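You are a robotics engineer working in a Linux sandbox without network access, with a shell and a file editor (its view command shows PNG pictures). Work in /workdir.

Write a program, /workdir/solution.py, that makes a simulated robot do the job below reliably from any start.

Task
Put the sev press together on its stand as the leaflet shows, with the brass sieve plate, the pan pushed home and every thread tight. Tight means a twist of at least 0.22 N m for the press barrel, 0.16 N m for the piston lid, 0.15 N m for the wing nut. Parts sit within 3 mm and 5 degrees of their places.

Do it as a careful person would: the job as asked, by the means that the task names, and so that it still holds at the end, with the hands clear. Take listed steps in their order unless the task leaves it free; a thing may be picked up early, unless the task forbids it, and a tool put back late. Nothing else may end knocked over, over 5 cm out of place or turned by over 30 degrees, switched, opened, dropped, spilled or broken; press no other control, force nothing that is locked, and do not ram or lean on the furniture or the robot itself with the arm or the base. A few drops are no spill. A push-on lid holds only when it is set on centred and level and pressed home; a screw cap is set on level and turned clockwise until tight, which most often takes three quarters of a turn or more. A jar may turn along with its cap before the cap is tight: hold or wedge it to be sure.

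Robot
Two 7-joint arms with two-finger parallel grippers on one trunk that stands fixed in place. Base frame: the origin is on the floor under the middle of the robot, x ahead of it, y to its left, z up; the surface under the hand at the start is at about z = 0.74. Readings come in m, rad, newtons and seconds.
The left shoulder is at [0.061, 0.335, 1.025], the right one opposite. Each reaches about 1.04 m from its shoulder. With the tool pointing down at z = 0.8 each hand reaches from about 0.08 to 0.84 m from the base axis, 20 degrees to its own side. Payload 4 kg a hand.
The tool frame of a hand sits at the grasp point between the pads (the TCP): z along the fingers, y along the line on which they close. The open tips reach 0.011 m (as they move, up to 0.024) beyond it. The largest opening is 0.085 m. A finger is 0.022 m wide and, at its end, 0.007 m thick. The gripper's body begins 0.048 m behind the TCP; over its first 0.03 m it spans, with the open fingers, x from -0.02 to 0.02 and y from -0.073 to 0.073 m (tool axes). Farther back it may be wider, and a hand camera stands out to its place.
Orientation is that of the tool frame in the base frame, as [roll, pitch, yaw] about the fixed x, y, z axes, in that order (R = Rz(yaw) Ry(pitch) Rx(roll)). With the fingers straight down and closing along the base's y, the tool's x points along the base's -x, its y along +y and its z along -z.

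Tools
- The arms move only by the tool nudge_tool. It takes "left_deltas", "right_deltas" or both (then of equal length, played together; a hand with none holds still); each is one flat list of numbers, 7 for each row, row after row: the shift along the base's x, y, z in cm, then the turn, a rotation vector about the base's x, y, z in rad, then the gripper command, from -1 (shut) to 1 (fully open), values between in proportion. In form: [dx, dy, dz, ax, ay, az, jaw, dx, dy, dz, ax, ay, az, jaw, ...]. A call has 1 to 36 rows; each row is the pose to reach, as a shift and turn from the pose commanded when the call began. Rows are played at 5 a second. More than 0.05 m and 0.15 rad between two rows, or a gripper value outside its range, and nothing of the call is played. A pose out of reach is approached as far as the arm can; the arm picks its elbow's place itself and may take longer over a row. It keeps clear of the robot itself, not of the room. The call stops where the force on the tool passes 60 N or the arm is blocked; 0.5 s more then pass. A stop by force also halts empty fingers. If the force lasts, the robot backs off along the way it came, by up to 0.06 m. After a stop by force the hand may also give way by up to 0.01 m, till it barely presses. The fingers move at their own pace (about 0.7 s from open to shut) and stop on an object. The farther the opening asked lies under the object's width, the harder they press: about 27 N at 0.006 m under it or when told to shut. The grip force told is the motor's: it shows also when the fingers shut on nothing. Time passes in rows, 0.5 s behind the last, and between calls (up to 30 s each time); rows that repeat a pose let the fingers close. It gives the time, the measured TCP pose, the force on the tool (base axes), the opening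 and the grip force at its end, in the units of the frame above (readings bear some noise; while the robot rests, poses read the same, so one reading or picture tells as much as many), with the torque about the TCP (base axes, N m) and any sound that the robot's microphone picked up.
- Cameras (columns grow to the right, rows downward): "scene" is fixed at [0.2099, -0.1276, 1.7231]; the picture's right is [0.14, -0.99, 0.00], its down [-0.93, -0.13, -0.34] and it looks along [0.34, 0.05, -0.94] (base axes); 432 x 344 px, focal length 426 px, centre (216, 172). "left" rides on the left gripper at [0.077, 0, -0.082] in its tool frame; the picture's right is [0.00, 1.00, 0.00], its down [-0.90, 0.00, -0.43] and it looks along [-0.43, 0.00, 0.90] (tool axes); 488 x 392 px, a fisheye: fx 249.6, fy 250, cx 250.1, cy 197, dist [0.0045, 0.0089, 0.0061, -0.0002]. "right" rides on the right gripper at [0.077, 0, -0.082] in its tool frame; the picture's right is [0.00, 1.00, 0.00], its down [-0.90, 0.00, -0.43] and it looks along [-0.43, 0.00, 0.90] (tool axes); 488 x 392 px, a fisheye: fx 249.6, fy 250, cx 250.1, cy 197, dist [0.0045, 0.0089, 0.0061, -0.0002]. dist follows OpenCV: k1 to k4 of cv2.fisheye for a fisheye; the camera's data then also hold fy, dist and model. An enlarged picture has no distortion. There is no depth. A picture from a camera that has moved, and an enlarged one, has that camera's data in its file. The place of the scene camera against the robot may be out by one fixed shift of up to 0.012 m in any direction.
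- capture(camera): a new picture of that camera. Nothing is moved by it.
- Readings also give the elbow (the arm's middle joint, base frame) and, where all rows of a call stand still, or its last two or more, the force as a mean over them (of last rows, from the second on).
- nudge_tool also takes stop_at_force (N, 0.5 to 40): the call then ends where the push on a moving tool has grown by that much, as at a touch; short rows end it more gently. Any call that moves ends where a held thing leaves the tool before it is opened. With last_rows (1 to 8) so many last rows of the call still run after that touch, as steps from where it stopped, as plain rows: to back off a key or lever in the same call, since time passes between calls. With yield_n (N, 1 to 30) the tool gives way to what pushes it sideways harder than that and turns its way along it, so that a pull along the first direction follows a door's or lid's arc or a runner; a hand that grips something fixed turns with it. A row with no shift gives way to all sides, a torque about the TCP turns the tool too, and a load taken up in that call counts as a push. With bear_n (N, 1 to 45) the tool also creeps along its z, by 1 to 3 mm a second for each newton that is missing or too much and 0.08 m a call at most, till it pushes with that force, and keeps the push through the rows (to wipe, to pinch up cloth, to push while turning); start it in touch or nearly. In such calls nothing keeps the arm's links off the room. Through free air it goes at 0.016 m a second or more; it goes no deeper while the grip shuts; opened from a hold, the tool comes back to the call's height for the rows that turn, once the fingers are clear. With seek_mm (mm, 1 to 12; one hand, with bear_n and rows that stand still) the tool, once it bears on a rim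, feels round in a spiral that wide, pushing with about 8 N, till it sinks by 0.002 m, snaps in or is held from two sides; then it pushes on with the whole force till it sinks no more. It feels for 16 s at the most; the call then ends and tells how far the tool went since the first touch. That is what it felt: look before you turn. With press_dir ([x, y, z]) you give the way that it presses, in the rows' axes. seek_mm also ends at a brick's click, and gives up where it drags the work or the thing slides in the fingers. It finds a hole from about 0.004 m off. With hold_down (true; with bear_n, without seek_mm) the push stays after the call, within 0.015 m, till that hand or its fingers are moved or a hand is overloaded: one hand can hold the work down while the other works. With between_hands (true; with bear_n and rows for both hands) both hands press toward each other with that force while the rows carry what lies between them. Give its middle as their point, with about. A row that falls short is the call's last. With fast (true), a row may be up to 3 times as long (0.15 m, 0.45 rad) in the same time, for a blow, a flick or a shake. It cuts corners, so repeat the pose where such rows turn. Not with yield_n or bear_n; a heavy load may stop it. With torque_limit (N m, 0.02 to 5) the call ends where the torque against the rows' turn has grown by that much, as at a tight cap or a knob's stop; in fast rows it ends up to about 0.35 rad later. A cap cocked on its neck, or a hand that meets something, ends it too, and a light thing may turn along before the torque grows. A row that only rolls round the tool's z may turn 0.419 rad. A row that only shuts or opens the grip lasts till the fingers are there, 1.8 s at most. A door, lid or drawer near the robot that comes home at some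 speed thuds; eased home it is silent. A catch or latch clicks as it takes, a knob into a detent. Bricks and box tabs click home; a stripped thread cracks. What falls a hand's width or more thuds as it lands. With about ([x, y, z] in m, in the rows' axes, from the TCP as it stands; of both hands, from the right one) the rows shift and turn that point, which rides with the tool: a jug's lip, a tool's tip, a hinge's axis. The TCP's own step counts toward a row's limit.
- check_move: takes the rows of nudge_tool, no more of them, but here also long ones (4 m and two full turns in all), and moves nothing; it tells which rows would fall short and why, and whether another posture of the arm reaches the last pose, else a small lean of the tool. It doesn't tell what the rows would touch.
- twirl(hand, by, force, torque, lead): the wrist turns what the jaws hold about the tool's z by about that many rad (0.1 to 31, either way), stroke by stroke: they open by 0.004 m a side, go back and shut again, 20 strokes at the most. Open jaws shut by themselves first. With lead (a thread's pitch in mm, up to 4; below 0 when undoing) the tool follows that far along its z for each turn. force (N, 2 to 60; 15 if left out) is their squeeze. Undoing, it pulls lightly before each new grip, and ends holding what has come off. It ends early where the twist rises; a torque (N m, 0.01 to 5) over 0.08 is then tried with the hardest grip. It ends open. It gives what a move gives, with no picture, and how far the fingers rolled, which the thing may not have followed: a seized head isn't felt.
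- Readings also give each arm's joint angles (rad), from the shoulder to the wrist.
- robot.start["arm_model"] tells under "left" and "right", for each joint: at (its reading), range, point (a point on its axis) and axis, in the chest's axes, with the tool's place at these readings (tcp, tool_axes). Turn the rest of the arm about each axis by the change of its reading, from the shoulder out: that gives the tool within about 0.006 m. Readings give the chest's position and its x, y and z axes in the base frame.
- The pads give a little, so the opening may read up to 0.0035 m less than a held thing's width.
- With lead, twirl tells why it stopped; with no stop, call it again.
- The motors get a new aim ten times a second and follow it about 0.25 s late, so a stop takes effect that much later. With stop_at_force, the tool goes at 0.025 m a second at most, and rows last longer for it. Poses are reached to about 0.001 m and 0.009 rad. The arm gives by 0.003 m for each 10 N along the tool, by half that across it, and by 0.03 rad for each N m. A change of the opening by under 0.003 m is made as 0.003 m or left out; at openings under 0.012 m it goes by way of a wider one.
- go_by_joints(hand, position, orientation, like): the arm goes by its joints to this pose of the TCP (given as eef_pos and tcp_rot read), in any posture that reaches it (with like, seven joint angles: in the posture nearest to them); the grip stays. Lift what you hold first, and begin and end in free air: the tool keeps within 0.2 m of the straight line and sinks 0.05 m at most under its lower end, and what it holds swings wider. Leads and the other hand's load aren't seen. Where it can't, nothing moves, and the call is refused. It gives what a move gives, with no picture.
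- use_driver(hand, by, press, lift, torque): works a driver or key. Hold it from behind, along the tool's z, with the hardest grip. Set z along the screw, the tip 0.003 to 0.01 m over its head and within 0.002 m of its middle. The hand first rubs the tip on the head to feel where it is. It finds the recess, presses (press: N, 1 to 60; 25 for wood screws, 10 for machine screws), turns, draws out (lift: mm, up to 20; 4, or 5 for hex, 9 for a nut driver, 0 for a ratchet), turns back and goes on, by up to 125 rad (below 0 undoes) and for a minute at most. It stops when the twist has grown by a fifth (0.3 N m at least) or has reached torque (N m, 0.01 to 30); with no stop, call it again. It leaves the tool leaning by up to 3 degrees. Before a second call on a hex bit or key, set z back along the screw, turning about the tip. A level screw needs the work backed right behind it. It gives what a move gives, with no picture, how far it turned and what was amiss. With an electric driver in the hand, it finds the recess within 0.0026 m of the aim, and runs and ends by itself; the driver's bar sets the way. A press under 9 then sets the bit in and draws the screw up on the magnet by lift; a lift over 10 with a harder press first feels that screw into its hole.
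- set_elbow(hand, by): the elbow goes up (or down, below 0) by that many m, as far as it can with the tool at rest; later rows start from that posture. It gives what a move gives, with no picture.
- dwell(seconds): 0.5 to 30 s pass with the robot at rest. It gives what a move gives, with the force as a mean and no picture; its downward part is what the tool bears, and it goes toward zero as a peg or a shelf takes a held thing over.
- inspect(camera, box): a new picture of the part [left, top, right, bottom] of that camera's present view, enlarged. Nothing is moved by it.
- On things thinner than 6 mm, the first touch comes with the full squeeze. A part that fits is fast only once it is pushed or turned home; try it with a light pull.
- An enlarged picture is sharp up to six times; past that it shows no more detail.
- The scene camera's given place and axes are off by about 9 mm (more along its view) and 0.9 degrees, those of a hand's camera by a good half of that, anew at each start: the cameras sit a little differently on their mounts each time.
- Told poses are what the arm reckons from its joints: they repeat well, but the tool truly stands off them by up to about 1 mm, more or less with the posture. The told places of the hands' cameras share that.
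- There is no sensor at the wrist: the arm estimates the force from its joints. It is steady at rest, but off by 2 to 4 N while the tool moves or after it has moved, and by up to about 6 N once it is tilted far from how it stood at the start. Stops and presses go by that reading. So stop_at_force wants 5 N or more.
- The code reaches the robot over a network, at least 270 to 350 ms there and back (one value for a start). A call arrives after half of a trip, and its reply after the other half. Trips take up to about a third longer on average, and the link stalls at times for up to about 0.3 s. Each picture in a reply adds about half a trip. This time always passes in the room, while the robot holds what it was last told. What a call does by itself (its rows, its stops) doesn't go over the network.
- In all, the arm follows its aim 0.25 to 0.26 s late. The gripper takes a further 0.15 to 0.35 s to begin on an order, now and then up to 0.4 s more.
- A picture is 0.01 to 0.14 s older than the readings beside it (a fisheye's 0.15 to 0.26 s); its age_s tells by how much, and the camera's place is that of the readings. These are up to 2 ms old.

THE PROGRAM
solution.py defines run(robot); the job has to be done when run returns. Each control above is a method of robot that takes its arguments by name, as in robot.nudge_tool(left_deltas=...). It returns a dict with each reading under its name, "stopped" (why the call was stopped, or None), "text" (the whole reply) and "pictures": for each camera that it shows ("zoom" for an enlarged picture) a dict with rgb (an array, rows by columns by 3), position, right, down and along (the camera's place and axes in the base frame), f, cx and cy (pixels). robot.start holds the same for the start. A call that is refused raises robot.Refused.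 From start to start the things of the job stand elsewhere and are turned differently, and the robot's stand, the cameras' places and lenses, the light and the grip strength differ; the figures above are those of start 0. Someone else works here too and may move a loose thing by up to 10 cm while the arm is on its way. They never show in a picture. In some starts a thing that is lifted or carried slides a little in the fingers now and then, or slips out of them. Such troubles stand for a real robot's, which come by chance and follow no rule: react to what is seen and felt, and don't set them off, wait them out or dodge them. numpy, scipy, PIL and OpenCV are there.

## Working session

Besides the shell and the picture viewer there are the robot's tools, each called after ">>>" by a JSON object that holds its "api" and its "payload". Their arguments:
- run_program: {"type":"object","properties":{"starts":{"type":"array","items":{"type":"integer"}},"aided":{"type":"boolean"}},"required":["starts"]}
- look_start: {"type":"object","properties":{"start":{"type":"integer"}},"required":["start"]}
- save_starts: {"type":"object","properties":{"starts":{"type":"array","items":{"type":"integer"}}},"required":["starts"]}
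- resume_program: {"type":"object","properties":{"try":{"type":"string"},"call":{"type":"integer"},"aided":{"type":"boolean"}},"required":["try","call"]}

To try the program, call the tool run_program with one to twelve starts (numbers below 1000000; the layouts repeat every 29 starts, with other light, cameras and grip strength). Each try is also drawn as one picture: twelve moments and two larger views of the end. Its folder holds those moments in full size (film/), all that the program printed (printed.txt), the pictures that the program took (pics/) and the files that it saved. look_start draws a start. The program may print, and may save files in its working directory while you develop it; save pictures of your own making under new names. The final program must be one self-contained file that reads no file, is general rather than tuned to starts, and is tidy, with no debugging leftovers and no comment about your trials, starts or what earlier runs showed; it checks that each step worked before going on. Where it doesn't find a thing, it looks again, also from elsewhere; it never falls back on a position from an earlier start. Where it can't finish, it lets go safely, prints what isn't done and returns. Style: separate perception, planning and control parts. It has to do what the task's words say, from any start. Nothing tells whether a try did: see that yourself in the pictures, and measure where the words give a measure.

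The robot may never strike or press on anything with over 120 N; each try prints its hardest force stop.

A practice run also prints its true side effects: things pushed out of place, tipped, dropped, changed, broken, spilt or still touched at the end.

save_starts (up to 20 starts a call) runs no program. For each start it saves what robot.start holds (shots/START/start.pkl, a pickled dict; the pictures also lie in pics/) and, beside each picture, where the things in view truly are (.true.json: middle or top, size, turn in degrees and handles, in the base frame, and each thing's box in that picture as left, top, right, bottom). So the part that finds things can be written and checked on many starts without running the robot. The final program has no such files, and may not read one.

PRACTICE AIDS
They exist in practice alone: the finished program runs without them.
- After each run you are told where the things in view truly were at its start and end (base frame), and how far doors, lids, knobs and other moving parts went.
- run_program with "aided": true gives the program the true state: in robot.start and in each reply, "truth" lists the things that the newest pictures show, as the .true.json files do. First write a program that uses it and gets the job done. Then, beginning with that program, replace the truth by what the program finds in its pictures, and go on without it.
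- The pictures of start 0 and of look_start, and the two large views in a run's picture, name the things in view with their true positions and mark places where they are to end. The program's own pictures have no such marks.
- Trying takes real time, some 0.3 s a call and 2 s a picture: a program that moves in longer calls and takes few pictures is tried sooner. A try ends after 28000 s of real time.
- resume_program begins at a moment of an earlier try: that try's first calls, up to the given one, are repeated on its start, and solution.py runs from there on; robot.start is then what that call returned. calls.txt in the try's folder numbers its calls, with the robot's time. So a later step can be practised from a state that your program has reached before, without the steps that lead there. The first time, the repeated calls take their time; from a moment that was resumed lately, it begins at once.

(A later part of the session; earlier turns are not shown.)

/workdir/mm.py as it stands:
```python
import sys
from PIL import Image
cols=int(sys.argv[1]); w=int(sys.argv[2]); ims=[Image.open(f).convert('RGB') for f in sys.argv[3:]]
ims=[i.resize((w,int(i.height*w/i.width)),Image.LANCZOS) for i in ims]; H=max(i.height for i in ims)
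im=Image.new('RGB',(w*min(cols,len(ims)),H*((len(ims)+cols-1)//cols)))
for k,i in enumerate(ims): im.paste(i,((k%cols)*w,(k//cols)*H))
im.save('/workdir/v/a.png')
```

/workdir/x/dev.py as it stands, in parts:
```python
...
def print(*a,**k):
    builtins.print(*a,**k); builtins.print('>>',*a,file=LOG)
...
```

>>> {"api": "run_program", "payload": {"starts": [17,19,20,21,22,23,24,25], "aided": true}}

```text
start 17: the program ran to its end; ended at 1531 s after 605 calls; force stops 0; side effects: none; picture: runs/044_start17/film.png
truly, at the start (base frame, m): press stand middle [0.703, 0.045, 0.777], turned 100.0 degrees; catch pan middle [0.797, 0.322, 0.771], turned -88.0 degrees; lugged cup middle [0.661, 0.305, 0.762], turned -11.0 degrees; brass sieve plate middle [0.748, 0.205, 0.759], turned -88.0 degrees; crank middle [0.676, -0.298, 0.759], turned 158.0 degrees; press barrel middle [0.847, -0.158, 0.775], turned -101.0 degrees; piston lid middle [0.782, -0.28, 0.769], turned 93.0 degrees; wing nut middle [0.708, -0.205, 0.757], turned 171.0 degrees; barrel board middle [0.756, -0.18, 0.748], turned -90.0 degrees
truly, at the end (base frame, m): press stand middle [0.681, 0.048, 0.777], turned 100.0 degrees; catch pan middle [0.664, 0.044, 0.769], turned 100.0 degrees; lugged cup middle [0.654, 0.043, 0.808], turned -80.0 degrees; brass sieve plate middle [0.655, 0.043, 0.805], turned -100.0 degrees; crank middle [0.676, -0.298, 0.759], turned 158.0 degrees; press barrel middle [0.399, 0.0, 0.777], turned 95.0 degrees; piston lid middle [0.782, -0.28, 0.769], turned 93.0 degrees; wing nut middle [0.708, -0.205, 0.757], turned 171.0 degrees
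Trouble: the barrel does not sit on its seat.
Looking for the barrel.
Trouble: the left arm fell short.
Trouble: the barrel does not sit on its seat.
Looking for the barrel.
Trouble: the barrel does not sit on its seat.
Looking for the barrel.
Trouble: the barrel does not sit on its seat.
Looking for the barrel.
Trouble: the left arm fell short.
Not done: barrel, lid, crank, wing nut.

start 19: the program ran to its end; ended at 1693 s after 583 calls; force stops 0; side effects: none; picture: runs/044_start19/film.png
truly, at the start (base frame, m): press stand middle [0.69, -0.108, 0.777], turned 8.0 degrees; catch pan middle [0.735, 0.183, 0.771], turned -102.0 degrees; lugged cup middle [0.572, 0.109, 0.762], turned 59.0 degrees; brass sieve plate middle [0.659, 0.082, 0.759], turned -102.0 degrees; crank middle [0.543, -0.436, 0.759], turned -60.0 degrees; press barrel middle [0.769, -0.299, 0.773], turned -23.0 degrees; piston lid middle [0.757, -0.412, 0.769], turned -172.0 degrees; wing nut middle [0.631, -0.435, 0.749], turned 156.0 degrees; steel slot plate middle [0.733, 0.066, 0.759], turned -102.0 degrees; cup and plate board middle [0.682, 0.138, 0.749], turned -102.0 degrees; barrel board middle [0.656, -0.33, 0.748], turned -90.0 degrees
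truly, at the end (base frame, m): press stand middle [0.675, -0.111, 0.777], turned 7.0 degrees; catch pan middle [0.673, -0.094, 0.769], turned 7.0 degrees; lugged cup middle [0.671, -0.084, 0.808], turned 6.0 degrees; crank middle [0.641, -0.088, 0.941], turned -174.0 degrees; press barrel middle [0.671, -0.084, 0.844], turned -119.0 degrees; piston lid middle [0.671, -0.084, 0.904], turned -83.0 degrees; wing nut middle [0.671, -0.084, 0.944], turned -30.0 degrees; barrel board middle [0.656, -0.33, 0.748], turned -90.0 degrees
Putting the wing nut aside.
The press is assembled.

start 20: the program ran to its end; ended at 2100 s after 759 calls; force stops 0; side effects: none; picture: runs/044_start20/film.png
truly, at the start (base frame, m): press stand middle [0.62, 0.088, 0.777], turned -21.0 degrees; catch pan middle [0.757, 0.375, 0.771], turned -91.0 degrees; lugged cup middle [0.63, 0.355, 0.762], turned 18.0 degrees; brass sieve plate middle [0.701, 0.261, 0.759], turned -91.0 degrees; crank middle [0.6, -0.207, 0.756], turned 169.0 degrees; press barrel middle [0.795, -0.097, 0.775], turned -46.0 degrees; piston lid middle [0.752, -0.218, 0.779], turned 169.0 degrees; wing nut middle [0.634, -0.243, 0.747], turned -29.0 degrees; barrel board middle [0.706, -0.13, 0.748], turned -90.0 degrees
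truly, at the end (base frame, m): press stand middle [0.62, 0.088, 0.777], turned -21.0 degrees; catch pan middle [0.627, 0.104, 0.769], turned -21.0 degrees; lugged cup middle [0.63, 0.113, 0.808], turned -21.0 degrees; crank middle [0.615, 0.14, 0.941], turned 119.0 degrees; press barrel middle [0.63, 0.113, 0.844], turned -44.0 degrees; piston lid middle [0.63, 0.113, 0.904], turned -60.0 degrees; wing nut middle [0.63, 0.113, 0.944], turned 42.0 degrees; cup and plate board middle [0.712, 0.32, 0.749], turned -91.0 degrees
Trouble: the left arm was stopped: stopped in row 5 (left hand): the held thing left the tool; the commanded pose is now the measured one.
Trouble: the right arm was stopped: stopped in row 3 (right hand): the held thing left the tool; the commanded pose is now the measured one.
Looking for the crank.
Putting the wing nut aside.
Trouble: the fingers did not get hold of the wing nut.
Putting the wing nut aside.
The press is assembled.

start 21: the program ran to its end; ended at 1785 s after 639 calls; force stops 0; side effects: none; picture: runs/044_start21/film.png
truly, at the start (base frame, m): press stand middle [0.712, -0.082, 0.777], turned 1.0 degrees; catch pan middle [0.759, 0.225, 0.771], turned -90.0 degrees; lugged cup middle [0.605, 0.073, 0.76], turned 123.0 degrees; brass sieve plate middle [0.706, 0.11, 0.759], turned -90.0 degrees; crank middle [0.718, -0.352, 0.769], turned -84.0 degrees; press barrel middle [0.724, -0.212, 0.775], turned -121.0 degrees; piston lid middle [0.796, -0.304, 0.779], turned -94.0 degrees; wing nut middle [0.637, -0.421, 0.747], turned -103.0 degrees; barrel board middle [0.706, -0.28, 0.748], turned -90.0 degrees
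truly, at the end (base frame, m): press stand middle [0.669, -0.09, 0.777], turned 0.0 degrees; catch pan middle [0.67, -0.072, 0.769], turned 0.0 degrees; lugged cup middle [0.668, -0.063, 0.808], turned -1.0 degrees; crank middle [0.644, -0.044, 0.941], turned 142.0 degrees; press barrel middle [0.668, -0.063, 0.844], turned 62.0 degrees; piston lid middle [0.668, -0.062, 0.904], turned -127.0 degrees; wing nut middle [0.668, -0.062, 0.944], turned 1.0 degrees; barrel board middle [0.706, -0.279, 0.748], turned -90.0 degrees
Putting the barrel aside.
Trouble: the fingertips landed on something.
The press is assembled.

start 22: the program ran to its end; ended at 2056 s after 776 calls; force stops 0; side effects: none; picture: runs/044_start22/film.png
truly, at the start (base frame, m): press stand middle [0.642, 0.044, 0.777], turned -95.0 degrees; catch pan middle [0.633, 0.321, 0.771], turned 56.0 degrees; lugged cup middle [0.524, 0.246, 0.762], turned 92.0 degrees; brass sieve plate middle [0.607, 0.196, 0.759], turned -86.0 degrees; crank middle [0.511, -0.201, 0.769], turned 59.0 degrees; press barrel middle [0.699, -0.107, 0.775], turned -132.0 degrees; piston lid middle [0.688, -0.255, 0.779], turned -68.0 degrees; wing nut middle [0.498, -0.314, 0.747], turned -54.0 degrees; barrel board middle [0.606, -0.18, 0.748], turned -90.0 degrees; cup and plate board middle [0.613, 0.256, 0.749], turned -86.0 degrees; steel slot plate middle [0.682, 0.201, 0.759], turned -86.0 degrees
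truly, at the end (base frame, m): press stand middle [0.631, 0.045, 0.777], turned -95.0 degrees; catch pan middle [0.649, 0.043, 0.769], turned -95.0 degrees; lugged cup middle [0.659, 0.043, 0.808], turned 85.0 degrees; crank middle [0.429, -0.336, 0.75], turned 141.0 degrees; press barrel middle [0.659, 0.043, 0.844], turned -93.0 degrees; piston lid middle [0.659, 0.043, 0.904], turned 90.0 degrees; wing nut middle [0.513, -0.318, 0.747], turned -40.0 degrees; cup and plate board middle [0.613, 0.256, 0.749], turned -86.0 degrees; barrel board middle [0.606, -0.18, 0.748], turned -90.0 degrees; steel slot plate middle [0.682, 0.201, 0.759], turned -86.0 degrees
Trouble: the left arm was stopped: stopped in row 4 (left hand): the held thing left the tool; the commanded pose is now the measured one.
Trouble: the left arm was stopped: stopped in row 15 (left hand): the held thing left the tool; the commanded pose is now the measured one.
Looking for the lid.
Trouble: the left arm was stopped: stopped in row 6 (left hand): the held thing left the tool; the commanded pose is now the measured one.
Trouble: the left arm fell short.
Trouble: the left arm was stopped: stopped in row 6 (left hand): the held thing left the tool; the commanded pose is now the measured one.
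Looking for the crank.
Trouble: the right arm was stopped: stopped in row 10 (right hand): the held thing left the tool; the commanded pose is now the measured one.
Looking for the crank.
Trouble: the left arm was stopped: stopped in row 11 (left hand): the held thing left the tool; the commanded pose is now the measured one.
Trouble: the left arm was stopped: stopped in row 17 (left hand): the held thing left the tool; the commanded pose is now the measured one.
Looking for the crank.
Trouble: the right arm was stopped: stopped in row 4 (right hand): the held thing left the tool; the commanded pose is now the measured one.
Not done: crank, wing nut.

start 23: the program ran to its end; ended at 1647 s after 570 calls; force stops 0; side effects: none; picture: runs/044_start23/film.png
truly, at the start (base frame, m): press stand middle [0.554, -0.017, 0.777], turned -96.0 degrees; catch pan middle [0.707, 0.273, 0.771], turned -116.0 degrees; lugged cup middle [0.596, 0.271, 0.762], turned -91.0 degrees; brass sieve plate middle [0.653, 0.171, 0.759], turned -91.0 degrees; crank middle [0.553, -0.353, 0.766], turned -135.0 degrees; press barrel middle [0.643, -0.097, 0.765], turned -30.0 degrees; piston lid middle [0.845, -0.2, 0.759], turned -114.0 degrees; wing nut middle [0.542, -0.178, 0.752], turned 9.0 degrees; barrel board middle [0.654, -0.239, 0.748], turned -91.0 degrees; cup and plate board middle [0.664, 0.231, 0.749], turned -91.0 degrees; steel slot plate middle [0.728, 0.17, 0.759], turned -91.0 degrees
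truly, at the end (base frame, m): press stand middle [0.554, -0.017, 0.777], turned -96.0 degrees; catch pan middle [0.571, -0.019, 0.769], turned -96.0 degrees; lugged cup middle [0.581, -0.019, 0.808], turned -97.0 degrees; crank middle [0.571, -0.048, 0.941], turned -109.0 degrees; press barrel middle [0.581, -0.019, 0.844], turned 116.0 degrees; piston lid middle [0.581, -0.019, 0.904], turned -19.0 degrees; wing nut middle [0.581, -0.019, 0.944], turned 8.0 degrees; barrel board middle [0.654, -0.239, 0.748], turned -91.0 degrees; cup and plate board middle [0.664, 0.231, 0.749], turned -91.0 degrees
Putting the lid aside.
Trouble: the right arm was stopped: stopped in row 2 (right hand): the force on the tool changed by as much as was asked; the commanded pose now lies on the row's line, as far along as the tool got.
Trouble while letting go: the right arm was stopped: stopped in row 2 (right hand): the force on the tool changed by as much as was asked; the commanded pose now lies on the row's line, as far along as the tool got.
Looking for the lid.
Trouble: the lid was not found.
The press is assembled.

start 24: the program ran to its end; ended at 1846 s after 656 calls; force stops 0; side effects: none; picture: runs/044_start24/film.png
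truly, at the start (base frame, m): press stand middle [0.652, 0.081, 0.777], turned -97.0 degrees; catch pan middle [0.709, 0.375, 0.771], turned -90.0 degrees; lugged cup middle [0.57, 0.235, 0.762], turned -80.0 degrees; brass sieve plate middle [0.656, 0.26, 0.759], turned -90.0 degrees; crank middle [0.533, -0.215, 0.764], turned 137.0 degrees; press barrel middle [0.695, -0.107, 0.775], turned 78.0 degrees; piston lid middle [0.681, -0.221, 0.779], turned -31.0 degrees; wing nut middle [0.575, -0.16, 0.757], turned -31.0 degrees; barrel board middle [0.656, -0.14, 0.748], turned -86.0 degrees
truly, at the end (base frame, m): press stand middle [0.637, 0.082, 0.777], turned -97.0 degrees; catch pan middle [0.655, 0.08, 0.769], turned -97.0 degrees; lugged cup middle [0.664, 0.079, 0.808], turned 82.0 degrees; crank middle [0.668, 0.109, 0.941], turned 83.0 degrees; press barrel middle [0.664, 0.079, 0.844], turned -88.0 degrees; piston lid middle [0.664, 0.079, 0.904], turned -96.0 degrees; wing nut middle [0.664, 0.079, 0.944], turned 174.0 degrees; cup and plate board middle [0.666, 0.32, 0.749], turned -90.0 degrees; steel slot plate middle [0.731, 0.26, 0.759], turned -90.0 degrees
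Trouble: the left arm was stopped: stopped in row 7 (left hand): the held thing left the tool; the commanded pose is now the measured one.
Looking for the pan.
Trouble: the left arm was stopped: stopped in row 5 (left hand): the held thing left the tool; the commanded pose is now the measured one.
Trouble: the left arm was stopped: stopped in row 12 (left hand): the held thing left the tool; the commanded pose is now the measured one.
Looking for the cup.
Trouble: the right arm was stopped: stopped in row 13 (right hand): the held thing left the tool; the commanded pose is now the measured one.
Looking for the wing nut.
The press is assembled.

start 25: the program ran to its end; ended at 1594 s after 559 calls; force stops 0; side effects: none; picture: runs/044_start25/film.png
truly, at the start (base frame, m): press stand middle [0.682, -0.067, 0.777], turned -83.0 degrees; catch pan middle [0.781, 0.219, 0.771], turned -24.0 degrees; lugged cup middle [0.664, 0.2, 0.762], turned -73.0 degrees; brass sieve plate middle [0.71, 0.109, 0.759], turned -91.0 degrees; crank middle [0.641, -0.272, 0.777], turned -51.0 degrees; press barrel middle [0.803, -0.209, 0.775], turned 116.0 degrees; piston lid middle [0.737, -0.302, 0.779], turned -120.0 degrees; wing nut middle [0.643, -0.431, 0.747], turned -158.0 degrees; barrel board middle [0.706, -0.28, 0.748], turned -90.0 degrees; cup and plate board middle [0.722, 0.169, 0.749], turned -91.0 degrees
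truly, at the end (base frame, m): press stand middle [0.639, -0.07, 0.777], turned -84.0 degrees; catch pan middle [0.656, -0.068, 0.769], turned -84.0 degrees; lugged cup middle [0.666, -0.068, 0.808], turned -85.0 degrees; crank middle [0.669, -0.098, 0.941], turned -85.0 degrees; press barrel middle [0.666, -0.068, 0.844], turned -119.0 degrees; piston lid middle [0.666, -0.068, 0.904], turned -174.0 degrees; wing nut middle [0.666, -0.068, 0.944], turned -29.0 degrees; barrel board middle [0.706, -0.28, 0.748], turned -90.0 degrees
Looking for the lid.
The press is assembled.
```

```bash
cd /workdir; sed -n '/== sieve plate /,$p' runs/044_start17/log.txt | cut -c1-170 | head -80
```

```text
195 == sieve plate on cpu 96 rss 340 clock 478.5
199 plate depth 0.2mm
200 misfit sieve plate [0. 0. 0.] 0.0mm
200 == sieve plate cpu 96 rss 340 clock 493.5
205 examine barrel 0.53 at[ 847 -157  776] tilt90 yaw78 err[0 1 1] T90,-101 d[0.7 0.3 0.1] 0.2deg
205 plan barrel 2 right c0.3 lean 25>25 w50 o72
210 neighbour lid 1.41
212 hover barrel 1.22 at[ 847 -158  775] tilt90 yaw-102 err[0 0 0] T90,-101 d[-0.6 -0.4  0.1] 0.2deg
214 grip 49.6mm 50.0mm [-0.3 -0.4  1.9]
220 in hand barrel 0.79 at[449   0 791] tilt90 yaw-120 err[-1  0  0] T90,-161 d[-0.3  0.3  0.8] 0.2deg
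221 set down [0.8 0.1 1. ]
227 examine barrel 0.41 at[450  -3 766] tilt90 yaw-120 err[1 0 1] T90,-120 d[-1.  -2.7  0.1] 0.2deg
227 plan barrel 1 right c0.3 lean 45>45 w50 o72
234 hover barrel 1.16 at[449  -3 765] tilt90 yaw-120 err[0 0 0] T90,-120 d[-0.5  0.1  0.4] 0.2deg
236 grip 49.6mm 50.0mm [-0.1 -2.6  1.9]
245 in hand barrel 1.00 at[451  80 803] tilt0 yaw30 err[1 0 0] T1,-52 d[ 0.1 -0.  -0.2] 0.4deg
246 set down [-0.6  0.5 -0.2]
252 examine barrel 0.48 at[449  81 778] tilt0 yaw30 err[0 0 1] T0,-52 d[-0.2  0.7  0.3] 0.0deg
252 plan barrel 0 left c0.1 lean 0>0 w50 o72
260 hover barrel 1.16 at[449  81 777] tilt0 yaw-126 err[0 0 0] T0,-52 d[-0.1 -0.3 -0. ] 0.1deg
262 grip 49.6mm 50.0mm [1.2 0.5 3.2]
265 in hand barrel 1.10 at[661  41 871] tilt5 yaw-111 err[ 6 -2  2] T0,-36 d[ 5.5 -1.5  1.8] 5.3deg
265 base cup 1.33 0.15 at[655  42 808] tilt0 yaw-80 err[0 0 0] T0,-80 d[-0.1 -0.3 -0. ] 0.4deg
267 descend 7.2mm [ 2.2 -0.1 -1.3] stopped in row 18 (left hand): the force on the tool changed by as much as was asked; the 
268 seek 0.8mm , 1.681, -0.08, 1.346, 0.244]
right_elbow: [0.1221, -0.313, 1.4409]
left joints allow a turn about the tool's z of: [3.316, -3.142]
the left tool went since the first touch: [0.0038, -0.0016, -0.006]
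chest position: [0.0001, 0.0, 1.025]
chest axes: [[1.0, 0.0, 0.0], [0.0, 1.0, 0.0], [0.0, 0.0, 1.0]]
269 MOVED press barrel [ 0.19  0.02 -0.08] yaw -30.00 175.00 tilt 14 108
270 MOVED press barrel [ -5.  81. -10.] yaw 175.00 -88.00 tilt 108 90
270 == barrel on cpu 110 rss 347 clock 672.9
272 examine barrel 0.17 at[659  42 857] tilt0 yaw-111 err[-177  -97   92] T90,-88 d[-0.6  2.5  5.1] 0.5deg
>> Trouble: the barrel does not sit on its seat.
272 == trouble cpu 110 rss 347 clock 674.5
277 examine stand 0.53 at[682  47 777] tilt0 yaw10 err[ 1 -1  0] T0,100 d[ 0.6 -0.6  0.1] 0.3deg
279 examine barrel 0.22 at[654  37 862] tilt0 yaw-102 err[-182 -102   97] T90,-88 d[-6.1 -3.1 10.7] 0.5deg
>> Looking for the barrel.
297 examine barrel 0.48 at[836 139 766] tilt90 yaw-88 err[0 0 1] T90,-88
297 plan barrel 1 left c0.6 lean 38>55 w50 o72
302 neighbour slot plate 1.13
304 hover barrel 1.04 at[836 138 765] tilt90 yaw-88 err[ 0 -1  0] T90,-88 d[-0.1 -0.3  0. ] 0.0deg
306 grip 49.6mm 50.0mm [ 0.4 -0.2  1.5]
314 in hand barrel 0.84 at[400   0 803] tilt0 yaw1 err[0 0 0] T0,-73 d[0.  0.3 0.4] 0.3deg
315 set down [-0.1  0.1  0. ]
322 examine barrel 0.47 at[400   0 778] tilt0 yaw-10 err[0 0 1] T0,-75 d[ 0.4 -0.4  0.8] 0.0deg
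322 plan barrel 0 left c0.1 lean 0>0 w50 o72
327 hover barrel 1.18 at[400   0 777] tilt0 yaw-131 err[0 0 0] T0,-75 d[-0.1  0.2 -0.1] 0.1deg
329 grip 49.1mm 50.0mm [2.2 0.4 2.1]
332 in hand barrel 0.93 at[660  42 871] tilt5 yaw-111 err[ 5 -1  1] T0,-54 d[ 4.9 -0.9  1.5] 4.5deg
332 base cup 1.04 0.26 at[654  43 808] tilt0 yaw-80 err[0 0 0] T0,-80 d[-1.2  0.9 -0. ] 0.3deg
334 descend 6.5mm [ 2.2  1.3 -0.1] stopped in row 17 (left hand): the force on the tool changed by as much as was asked; the 
335 seek 4.2mm -0.035, 1.344, 0.175]
right_elbow: [0.1191, -0.3301, 1.441]
left joints allow a turn about the tool's z of: [3.316, -3.142]
the left tool went since the first touch: [0.0006, 0.0115, -0.0021]
chest position: [-0.0001, 0.0, 1.025]
chest axes: [[1.0, 0.0, 0.0002], [0.0, 1.0, 0.0], [-0.0002, 0.0, 1.0]]
337 in hand barrel 0.77 at[659  43 864] tilt5 yaw-110 err[ 8 -2 -2] T4,-54 d[ 4.4 -1.6  1.6] 5.3deg
337 base cup 1.29 0.24 at[655  44 808] tilt0 yaw-80 err[1 0 0] T0,-80 d[-0.8  2.   0.1] 0.5deg
339 descend 4.3mm [ 2.4 -0.5 -1. ] stopped in row 20 (left hand): the force on the tool changed by as much as was asked; the 
340 seek 3.9mm  -0.035, 1.344, 0.175]
right_elbow: [0.1191, -0.3301, 1.441]
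left joints allow a turn about the tool's z of: [3.142, -3.142]
the left tool went since the first touch: [0.0042, 0.009, -0.0003]
chest position: [-0.0001, 0.0, 1.025]
chest axes: [[1.0, 0.0, 0.0002], [0.0, 1.0, 0.0], [-0.0002, 0.0, 1.0]]
342 in hand barrel 0.64 at[659  43 864] tilt8 yaw-110 err[12 -3 -3] T6,-54 d[ 4.1 -1.1  0.4] 7.9deg
342 base cup 1.32 0.22 at[655  44 808] tilt0 yaw-80 err[1 0 0] T0,-80 d[-0.6  2.   0.1] 0.5deg
343 short [0.65 0.05 0.89] [0.65 0.05 0.89] [-23.9 -97.5   0.3] [ 0.43  1.33  0.08  0.04 -0.11  1.98 -0.09] [ 2.4  0.7 -3.4] ow: [0.1191, -0.3301, 1.441]
left joints allow a turn about the tool's z of: [3.142, -2.96
>> Trouble: the left arm fell short.
343 == trouble cpu 122 rss 347 clock 852.0
347 in hand barrel 0.61 at[396   5 808] tilt14 yaw-140 err[ 4 -3  1] T14,-85 d[-4.3  4.8  6.3] 13.9deg
349 set down [-0.4  0.3  3.4] stopped in row 5 (left hand): the force on the tool changed by as much as was asked; the c
355 examine stand 0.52 at[682  48 777] tilt0 yaw10 err[1 0 0] T0,100 d[-0.4  1.5 -0. ] 0.4deg
359 examine barrel 0.45 at[396   3 778] tilt0 yaw-148 err[1 1 1] T0,-84 d[-3.9  2.2  0.3] 0.0deg
359 plan barrel 0 left c0.1 lean 0>0 w50 o72
364 hover barrel 1.19 at[396   3 777] tilt0 yaw-131 err[1 1 0] T0,-84 d[-0.2 -0.  -0.1] 0.1deg
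```

```bash
cd /workdir; sed -n '/== sieve plate /,$p' runs/044_start17/log.txt | grep -v "^chest\|^right_elbow\|^left joints" | cut -c1-170 | sed -n '62,140p'; ls runs/044_start17 | grep "v26\|v33"; python mm.py 3 500 runs/044_start17/v260_hover0.jpg runs/044_start17/v265_inhand0.jpg runs/044_start17/v265_base0.jpg runs/044_start17/v332_inhand0.jpg runs/044_start17/v337_inhand0.jpg runs/044_start17/v342_inhand0.jpg
```

```text
347 in hand barrel 0.61 at[396   5 808] tilt14 yaw-140 err[ 4 -3  1] T14,-85 d[-4.3  4.8  6.3] 13.9deg
349 set down [-0.4  0.3  3.4] stopped in row 5 (left hand): the force on the tool changed by as much as was asked; the c
355 examine stand 0.52 at[682  48 777] tilt0 yaw10 err[1 0 0] T0,100 d[-0.4  1.5 -0. ] 0.4deg
359 examine barrel 0.45 at[396   3 778] tilt0 yaw-148 err[1 1 1] T0,-84 d[-3.9  2.2  0.3] 0.0deg
359 plan barrel 0 left c0.1 lean 0>0 w50 o72
364 hover barrel 1.19 at[396   3 777] tilt0 yaw-131 err[1 1 0] T0,-84 d[-0.2 -0.  -0.1] 0.1deg
366 grip 50.0mm 50.0mm [1.9 0.6 0.4]
369 in hand barrel 0.98 at[660  42 872] tilt5 yaw-110 err[ 5 -1  2] T0,-63 d[ 5.6 -1.   2. ] 4.7deg
369 base cup 1.21 0.23 at[654  43 808] tilt0 yaw-80 err[ 0 -1  0] T0,-80 d[-0.7 -0.2  0.1] 0.3deg
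371 descend 7.1mm [ 2.2  0.4 -0.2] stopped in row 18 (left hand): the force on the tool changed by as much as was asked; the 
372 seek 3.0mm .035, 1.344, 0.175]
the left tool went since the first touch: [0.0051, 0.0, -0.0041]
374 in hand barrel 0.66 at[653  44 865] tilt1 yaw-110 err[ 5 -1 -1] T9,-58 d[ 0.5 -0.8  0.5] 1.1deg
374 base cup 1.12 0.44 at[654  44 808] tilt0 yaw-80 err[0 0 0] T0,-80 d[-0.8  0.5  0.1] 0.3deg
376 descend 5.0mm [ 2.6 -0.2  1.3] stopped in row 18 (left hand): the force on the tool changed by as much as was asked; the 
377 seek -0.8mm he left tool went since the first touch: [0.0028, -0.0045, -0.0056]
stopped in row 2 (left hand): it sank and bears again, or is held from two sides; the commanded pose is now the measured one
378 MOVED press barrel [ 0.17  0.02 -0.08] yaw -54.00 167.00 tilt 8 97
379 MOVED press barrel [-16.  11.  -4.] yaw 167.00 108.00 tilt 97 90
379 == barrel on cpu 126 rss 352 clock 957.5
381 examine barrel 0.16 at[660  42 857] tilt0 yaw-111 err[-152  -35   92] T90,108 d[1.  3.4 7.5] 0.9deg
>> Trouble: the barrel does not sit on its seat.
381 == trouble cpu 127 rss 352 clock 959.1
386 examine stand 0.52 at[682  47 778] tilt0 yaw10 err[ 1 -1  1] T0,100 d[ 0.9 -1.   0.5] 0.4deg
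388 examine barrel 0.23 at[653  36 863] tilt0 yaw-103 err[-159  -41   98] T90,108 d[-5.2 -2.7 13.3] 0.9deg
>> Looking for the barrel.
407 examine barrel 0.42 at[811  77 766] tilt90 yaw-72 err[-1  0  1] T90,108
407 plan barrel 1 left c0.3 lean 35>55 w50 o72
413 neighbour slot plate 1.12
415 hover barrel 1.08 at[812  76 765] tilt90 yaw108 err[ 0 -1  0] T90,108 d[ 0.3 -0.6 -0. ] 0.1deg
417 grip 49.1mm 50.0mm [-0.2  0.9  0.1]
425 in hand barrel 0.84 at[400   0 804] tilt1 yaw-180 err[0 0 1] T0,126 d[-0.2  0.4  0.6] 0.6deg
426 set down [-0.6 -0.   0.8] stopped in row 27 (left hand): the force on the tool changed by as much as was asked; the 
433 examine barrel 0.46 at[400  -1 778] tilt0 yaw-177 err[0 0 1] T0,125 d[ 0.4 -0.9  0.8] 0.0deg
433 plan barrel 0 left c0.1 lean 0>0 w50 o72
438 hover barrel 1.20 at[400  -1 777] tilt0 yaw-136 err[0 0 0] T0,125 d[ 0.   0.  -0.1] 0.1deg
440 grip 49.1mm 50.0mm [ 0.7 -0.2  1.1]
443 in hand barrel 0.97 at[661  41 871] tilt4 yaw-111 err[ 6 -1  2] T1,151 d[ 5.  -0.7  2.2] 4.4deg
443 base cup 1.02 0.26 at[654  43 808] tilt0 yaw-80 err[0 0 0] T0,-80 d[-1.7  0.1 -0. ] 0.4deg
445 descend 7.6mm [2.5 1.  0.1] stopped in row 17 (left hand): the force on the tool changed by as much as was asked; the 
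446 seek 1.7mm 0.007, 1.34, 0.134]
the left tool went since the first touch: [0.0047, -0.0023, -0.0056]
447 MOVED press barrel [ 97. -22. -69.] yaw 152.00 -16.00 tilt 23 180
448 == barrel on cpu 140 rss 352 clock 1131.5
450 examine barrel 0.15 at[660  43 855] tilt0 yaw-107 err[-93  24  70] T180,-16 d[-0.2  3.2  3. ] 1.1deg
>> Trouble: the barrel does not sit on its seat.
450 == trouble cpu 140 rss 352 clock 1133.1
455 examine stand 0.44 at[682  47 777] tilt0 yaw10 err[ 1 -1  0] T0,100 d[-0.9 -0.3 -0.1] 0.4deg
457 examine barrel 0.22 at[654  37 862] tilt0 yaw-100 err[-99  18  77] T180,-16 d[-6.6 -3.1 10.1] 1.1deg
>> Looking for the barrel.
473 examine barrel 0.49 at[753  19 786] tilt0 yaw-11 err[0 0 1] T180,-16
473 plan barrel 2 right c0.8 lean 45>45 w50 o72
479 hover barrel 1.06 at[754  19 786] tilt180 yaw172 err[1 0 1] T180,-16 d[ 0.4 -0.4  0. ] 0.2deg
481 grip 49.6mm 50.0mm [-0.5 -1.3  2.9]
486 in hand barrel 1.20 at[400   1 790] tilt89 yaw-0 err[0 1 1] T90,180 d[0.  0.5 0.1] 0.7deg
487 set down [ 0.  -0.2  0.1]
488 MOVED press barrel [6. 0. 0.] yaw 180.00 180.00 tilt 90 90
494 examine barrel 0.43 at[406  -1 766] tilt90 yaw-1 err[0 0 1] T90,180 d[ 5.7 -0.4  0.6] 0.7deg
494 plan barrel 1 left c0.3 lean 45>45 w50 o72
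501 hover barrel 1.03 at[406  -1 765] tilt90 yaw-0 err[0 0 0] T90,180 d[-0.2 -0.7  0.3] 0.2deg
503 grip 50.0mm 50.0mm [-1.4  2.5  2.6]
510 in hand barrel 1.04 at[449 -81 803] tilt0 yaw150 err[0 0 0] T0,-9 d[-0.1 -0.3  0.1] 0.4deg
511 set down [-0.2 -0.2  0.1]
517 examine barrel 0.46 at[450 -81 778] tilt0 yaw149 err[0 0 1] T0,-9 d[ 0.2 -0.7  0.7] 0.0deg
517 plan barrel 0 left c0.1 lean 0>0 w50 o72
523 hover barrel 1.17 at[450 -80 778] tilt0 yaw-133 err[0 1 1] T0,-9 d[-0.5  0.5  0.1] 0.1deg
525 grip 48.8mm 50.0mm [0.1 1.6 0.7]
528 in hand barrel 0.99 at[660  42 870] tilt4 yaw-111 err[5 0 1] T1,13 d[ 4.8 -0.9  1. ] 4.6deg
528 base cup 1.12 0.22 at[654  43 808] tilt0 yaw-80 err[0 0 0] T0,-80 d[-0.9  0.9 -0. ] 0.5deg
530 descend 6.9mm [ 2.1 -0.6  1.1] stopped in row 17 (left hand): the force on the tool changed by as much as was asked; the 
531 seek 1.8mm he left tool went since the first touch: [0.0059, -0.0005, -0.0051]
stopped in row 2 (left hand): it sank and bears again, or is held from two sides; the commanded pose is now the measured one
532 MOVED press barrel [146. -76. -70.] yaw 15.00 101.00 tilt 15 141
533 MOVED press barrel [ 79. 122. -19.] yaw 101.00 72.00 tilt 141 90
533 == barrel on cpu 160 rss 352 clock 1348.8
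535 examine barrel 0.16 at[665  48 867] tilt0 yaw-111 err[-218  -41  102] T90,72 d[ 4.6  5.2 14.3] 0.3deg
>> Trouble: the barrel does not sit on its seat.
535 == trouble cpu 160 rss 352 clock 1350.3
541 examine stand 0.59 at[681  47 777] tilt0 yaw10 err[ 0 -1  0] T0,100 d[-0.9  0.3  0.1] 0.3deg
v260_hover0.jpg
v265_base0.jpg
v265_inhand0.jpg
v332_base0.jpg
v332_inhand0.jpg
v337_base0.jpg
v337_inhand0.jpg
```

View /workdir/v/a.png

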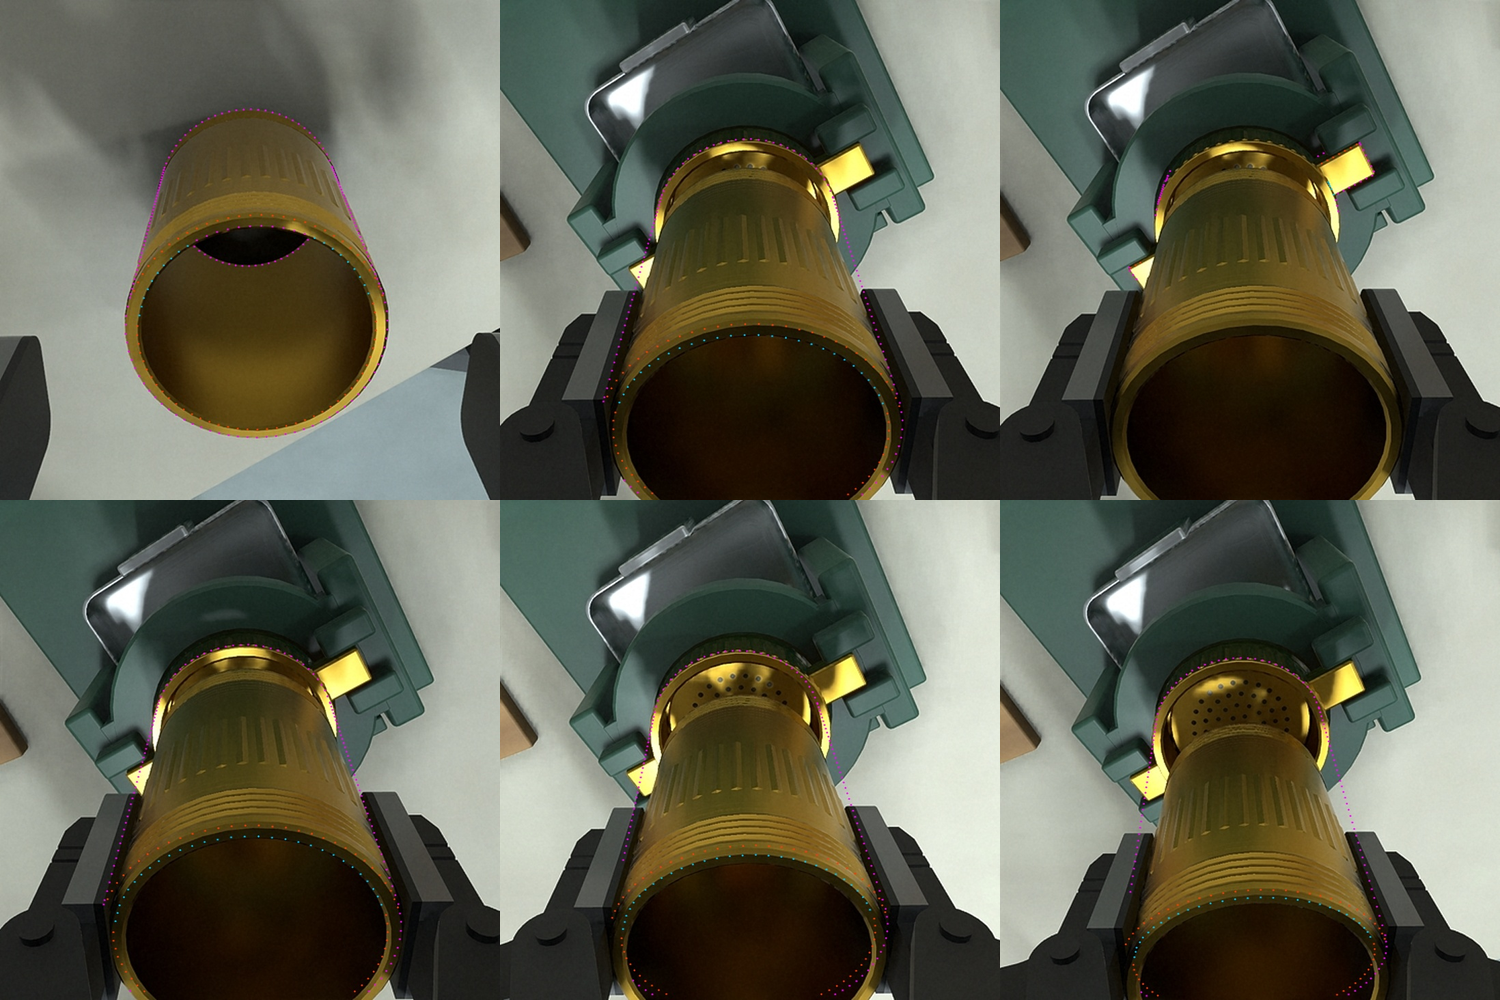

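```bash
cd /workdir; cat > st1.py <<'E'
import re,glob,sys,numpy as np
rows=[]
for f in sorted(glob.glob('runs/04[2-9]_*/log.txt')):
    L=open(f).read().splitlines()
    for i,l in enumerate(L):
        m=re.match(r'(\d+) in hand (.*?) ([\d.]+)(mm)? at\[(.*?)\] tilt(\d+) yaw\S+ err\[(.*?)\] T(\d+),\S+ d\[(.*?)\] ([\d.]+)deg',l)
        if m:
            e=np.array(m[7].split(),float); d=np.array(m[9].split(),float); seat=i+1<len(L) and ' base ' in L[i+1]
            rows.append((m[2],seat,e,d,float(m[10]),abs(int(m[6])-int(m[8])),f.split('/')[1],m[1],m[3]))
for n in sorted({r[0] for r in rows}):
  for seat in (False,True):
    R=[r for r in rows if r[0]==n and r[1]==seat]
    if R: print(n,'seat' if seat else 'table',len(R),'err p50/p90',np.percentile([np.linalg.norm(r[2]) for r in R],[50,90]).round(1),'moved>2mm|3deg',sum(np.linalg.norm(r[3])>2 or r[4]>3 for r in R))
for r in rows:
    if (np.linalg.norm(r[3])>2 or r[4]>3 or np.linalg.norm(r[2])>2.5 or r[5]>2) and 'start17' not in r[6]: print(r[6],r[7],r[0],'S' if r[1] else 't',r[8],'err',r[2],'dtilt',r[5],'d',r[3],r[4])
E
python st1.py; grep -h -B1 -A6 "^[0-9]* seek" runs/04[234]_*/log.txt | grep "descend\|seek\|first touch" | cut -c1-100 | grep -v pan | head -60
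```

```text
barrel table 33 err p50/p90 [1.4 2.4] moved>2mm|3deg 4
barrel seat 30 err p50/p90 [1.4 6.4] moved>2mm|3deg 10
crank table 14 err p50/p90 [1.  1.9] moved>2mm|3deg 0
crank seat 21 err p50/p90 [1. 2.] moved>2mm|3deg 1
cup seat 22 err p50/p90 [1.  1.7] moved>2mm|3deg 2
lid table 30 err p50/p90 [1.2 2. ] moved>2mm|3deg 5
lid seat 22 err p50/p90 [1.  1.4] moved>2mm|3deg 1
pan table 5 err p50/p90 [2.  5.4] moved>2mm|3deg 1
pan seat 23 err p50/p90 [1.  1.4] moved>2mm|3deg 3
sieve plate seat 22 err p50/p90 [1.4 2.2] moved>2mm|3deg 0
wing nut table 22 err p50/p90 [1.  1.7] moved>2mm|3deg 0
wing nut seat 20 err p50/p90 [1.6 2.3] moved>2mm|3deg 0
042_start10 122 pan S 1.16 err [ 1. -1. -9.] dtilt 12 d [-3.5  1.5  1.7] 2.6
042_start10 127 pan t 1.05 err [-3.  1. -7.] dtilt 1 d [-0.9 -1.3 -9.3] 2.3
042_start2 292 lid t 0.70 err [ 1. -1.  1.] dtilt 0 d [  0.6  -0.3 -12.4] 4.6
042_start2 360 lid t 1.27 err [ 0.  1. -3.] dtilt 1 d [-1.7  2.9 -7.2] 1.9
042_start6 228 barrel S 0.70 err [1. 0. 0.] dtilt 1 d [-0.1 -0.2 -3.2] 0.6
042_start7 350 lid t 1.52 err [ 0.  0. -2.] dtilt 0 d [-1.7 -2.7 -2.3] 1.5
042_start7 414 crank t 1.03 err [0. 0. 2.] dtilt 3 d [-0.4 -0.2  0.1] 0.5
042_start7 500 crank S 1.33 err [ 2.  0. -1.] dtilt 0 d [ 2.4  0.8 -4.4] 3.9
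042_start9 304 lid t 1.47 err [-1.  0. -3.] dtilt 0 d [-0.8 -0.4 -1.3] 0.3
043_start10 181 cup S 0.91 err [0. 1. 1.] dtilt 0 d [-0.1  0.3 -2.2] 2.0
043_start10 252 barrel S 0.88 err [4. 1. 1.] dtilt 3 d [ 4.1  0.6 -3.7] 3.5
043_start13 278 lid t 0.95 err [0. 0. 0.] dtilt 1 d [-4.   0.  -2.2] 3.0
043_start14 223 barrel t 1.13 err [-3.  0. -2.] dtilt 3 d [-3.  -0.5 -1.2] 3.0
043_start15 104 pan S 1.21 err [0. 0. 1.] dtilt 0 d [-0.3 -0.3 -2.8] 0.9
044_start20 166 cup S 1.09 err [ 0.  1. -1.] dtilt 0 d [-0.1  0.  -2.1] 4.8
044_start20 342 lid S 1.05 err [2. 1. 0.] dtilt 0 d [ 0.3 -0.1 -3.3] 0.1
044_start21 239 barrel t 0.83 err [ 1. -1.  3.] dtilt 1 d [0.1 0.4 1.2] 0.4
044_start22 294 lid t 1.19 err [ 1. -1.  1.] dtilt 1 d [-0.   0.1 -2.8] 0.5
044_start22 439 crank S 1.25 err [ 0. -2.  5.] dtilt 6 d [ 0.1 -0.3  0.2] 0.6
044_start22 448 crank t 1.00 err [-1. -2.  4.] dtilt 4 d [ 0.3  0.3 -0.1] 1.3
044_start24 154 pan S 1.22 err [0. 0. 1.] dtilt 1 d [-0.1  0.4 -7.7] 0.6
044_start24 308 barrel t 0.83 err [-1.  2.  0.] dtilt 1 d [ 0.1  1.6 -1.3] 1.1
583 descend 8.3mm [-1.2 -0.5 -0.7] stopped in row 30 (left hand): the force on the tool changed by a
584 seek 1.2mm .335, 0.105]
the left tool went since the first touch: [-0.0004, -0.0007, 0.0]
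491 descend 4.1mm [ 1.3 -0.2  0.1] stopped in row 15 (right hand): the force on the tool changed by 
492 seek -1.5mm 92]
the right tool went since the first touch: [0.0005, -0.0018, -0.0057]
254 descend 6.1mm [ 0.1 -0.2 -1.1] stopped in row 17 (right hand): the force on the tool changed by 
255 seek -2.2mm .072, 1.265, 0.042]
the right tool went since the first touch: [-0.0015, 0.0005, -0.0084]
267 descend 7.2mm [ 2.2 -0.1 -1.3] stopped in row 18 (left hand): the force on the tool changed by a
268 seek 0.8mm , 1.681, -0.08, 1.346, 0.244]
the left tool went since the first touch: [0.0038, -0.0016, -0.006]
334 descend 6.5mm [ 2.2  1.3 -0.1] stopped in row 17 (left hand): the force on the tool changed by a
335 seek 4.2mm -0.035, 1.344, 0.175]
the left tool went since the first touch: [0.0006, 0.0115, -0.0021]
339 descend 4.3mm [ 2.4 -0.5 -1. ] stopped in row 20 (left hand): the force on the tool changed by a
340 seek 3.9mm  -0.035, 1.344, 0.175]
the left tool went since the first touch: [0.0042, 0.009, -0.0003]
371 descend 7.1mm [ 2.2  0.4 -0.2] stopped in row 18 (left hand): the force on the tool changed by a
372 seek 3.0mm .035, 1.344, 0.175]
the left tool went since the first touch: [0.0051, 0.0, -0.0041]
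376 descend 5.0mm [ 2.6 -0.2  1.3] stopped in row 18 (left hand): the force on the tool changed by a
377 seek -0.8mm he left tool went since the first touch: [0.0028, -0.0045, -0.0056]
445 descend 7.6mm [2.5 1.  0.1] stopped in row 17 (left hand): the force on the tool changed by as m
446 seek 1.7mm 0.007, 1.34, 0.134]
the left tool went since the first touch: [0.0047, -0.0023, -0.0056]
530 descend 6.9mm [ 2.1 -0.6  1.1] stopped in row 17 (left hand): the force on the tool changed by a
531 seek 1.8mm he left tool went since the first touch: [0.0059, -0.0005, -0.0051]
595 descend 7.7mm [ 1.8 -1.4  0.5] stopped in row 16 (left hand): the force on the tool changed by a
596 seek 3.3mm 0.038, 1.344, 0.185]
the left tool went since the first touch: [-0.0006, -0.0012, -0.0042]
441 descend 5.7mm [ 0.5 -0.9 -1.2] stopped in row 34 (left hand): the force on the tool changed by a
442 seek 2.2mm 46, 0.166]
the left tool went since the first touch: [-0.0012, 0.0006, -0.0036]
369 seek 11.0mm right tool went since the first touch: [0.0008, 0.0011, -0.0076]
373 descend 0.6mm [-2.1  1.8 -1.8] stopped in row 31 (right hand): the force on the tool changed by 
308 descend 3.0mm [-0.2  0.7 -4.2] stopped in row 23 (right hand): the force on the tool changed by 
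309 seek -1.3mm 1.395, 0.017]
the right tool went since the first touch: [-0.0001, 0.0, -0.0018]
355 descend 7.6mm [-1.1 -0.8  1.8] stopped in row 32 (right hand): the force on the tool changed by 
356 seek -0.1mm ]
the right tool went since the first touch: [-0.0011, 0.0, -0.0076]
```

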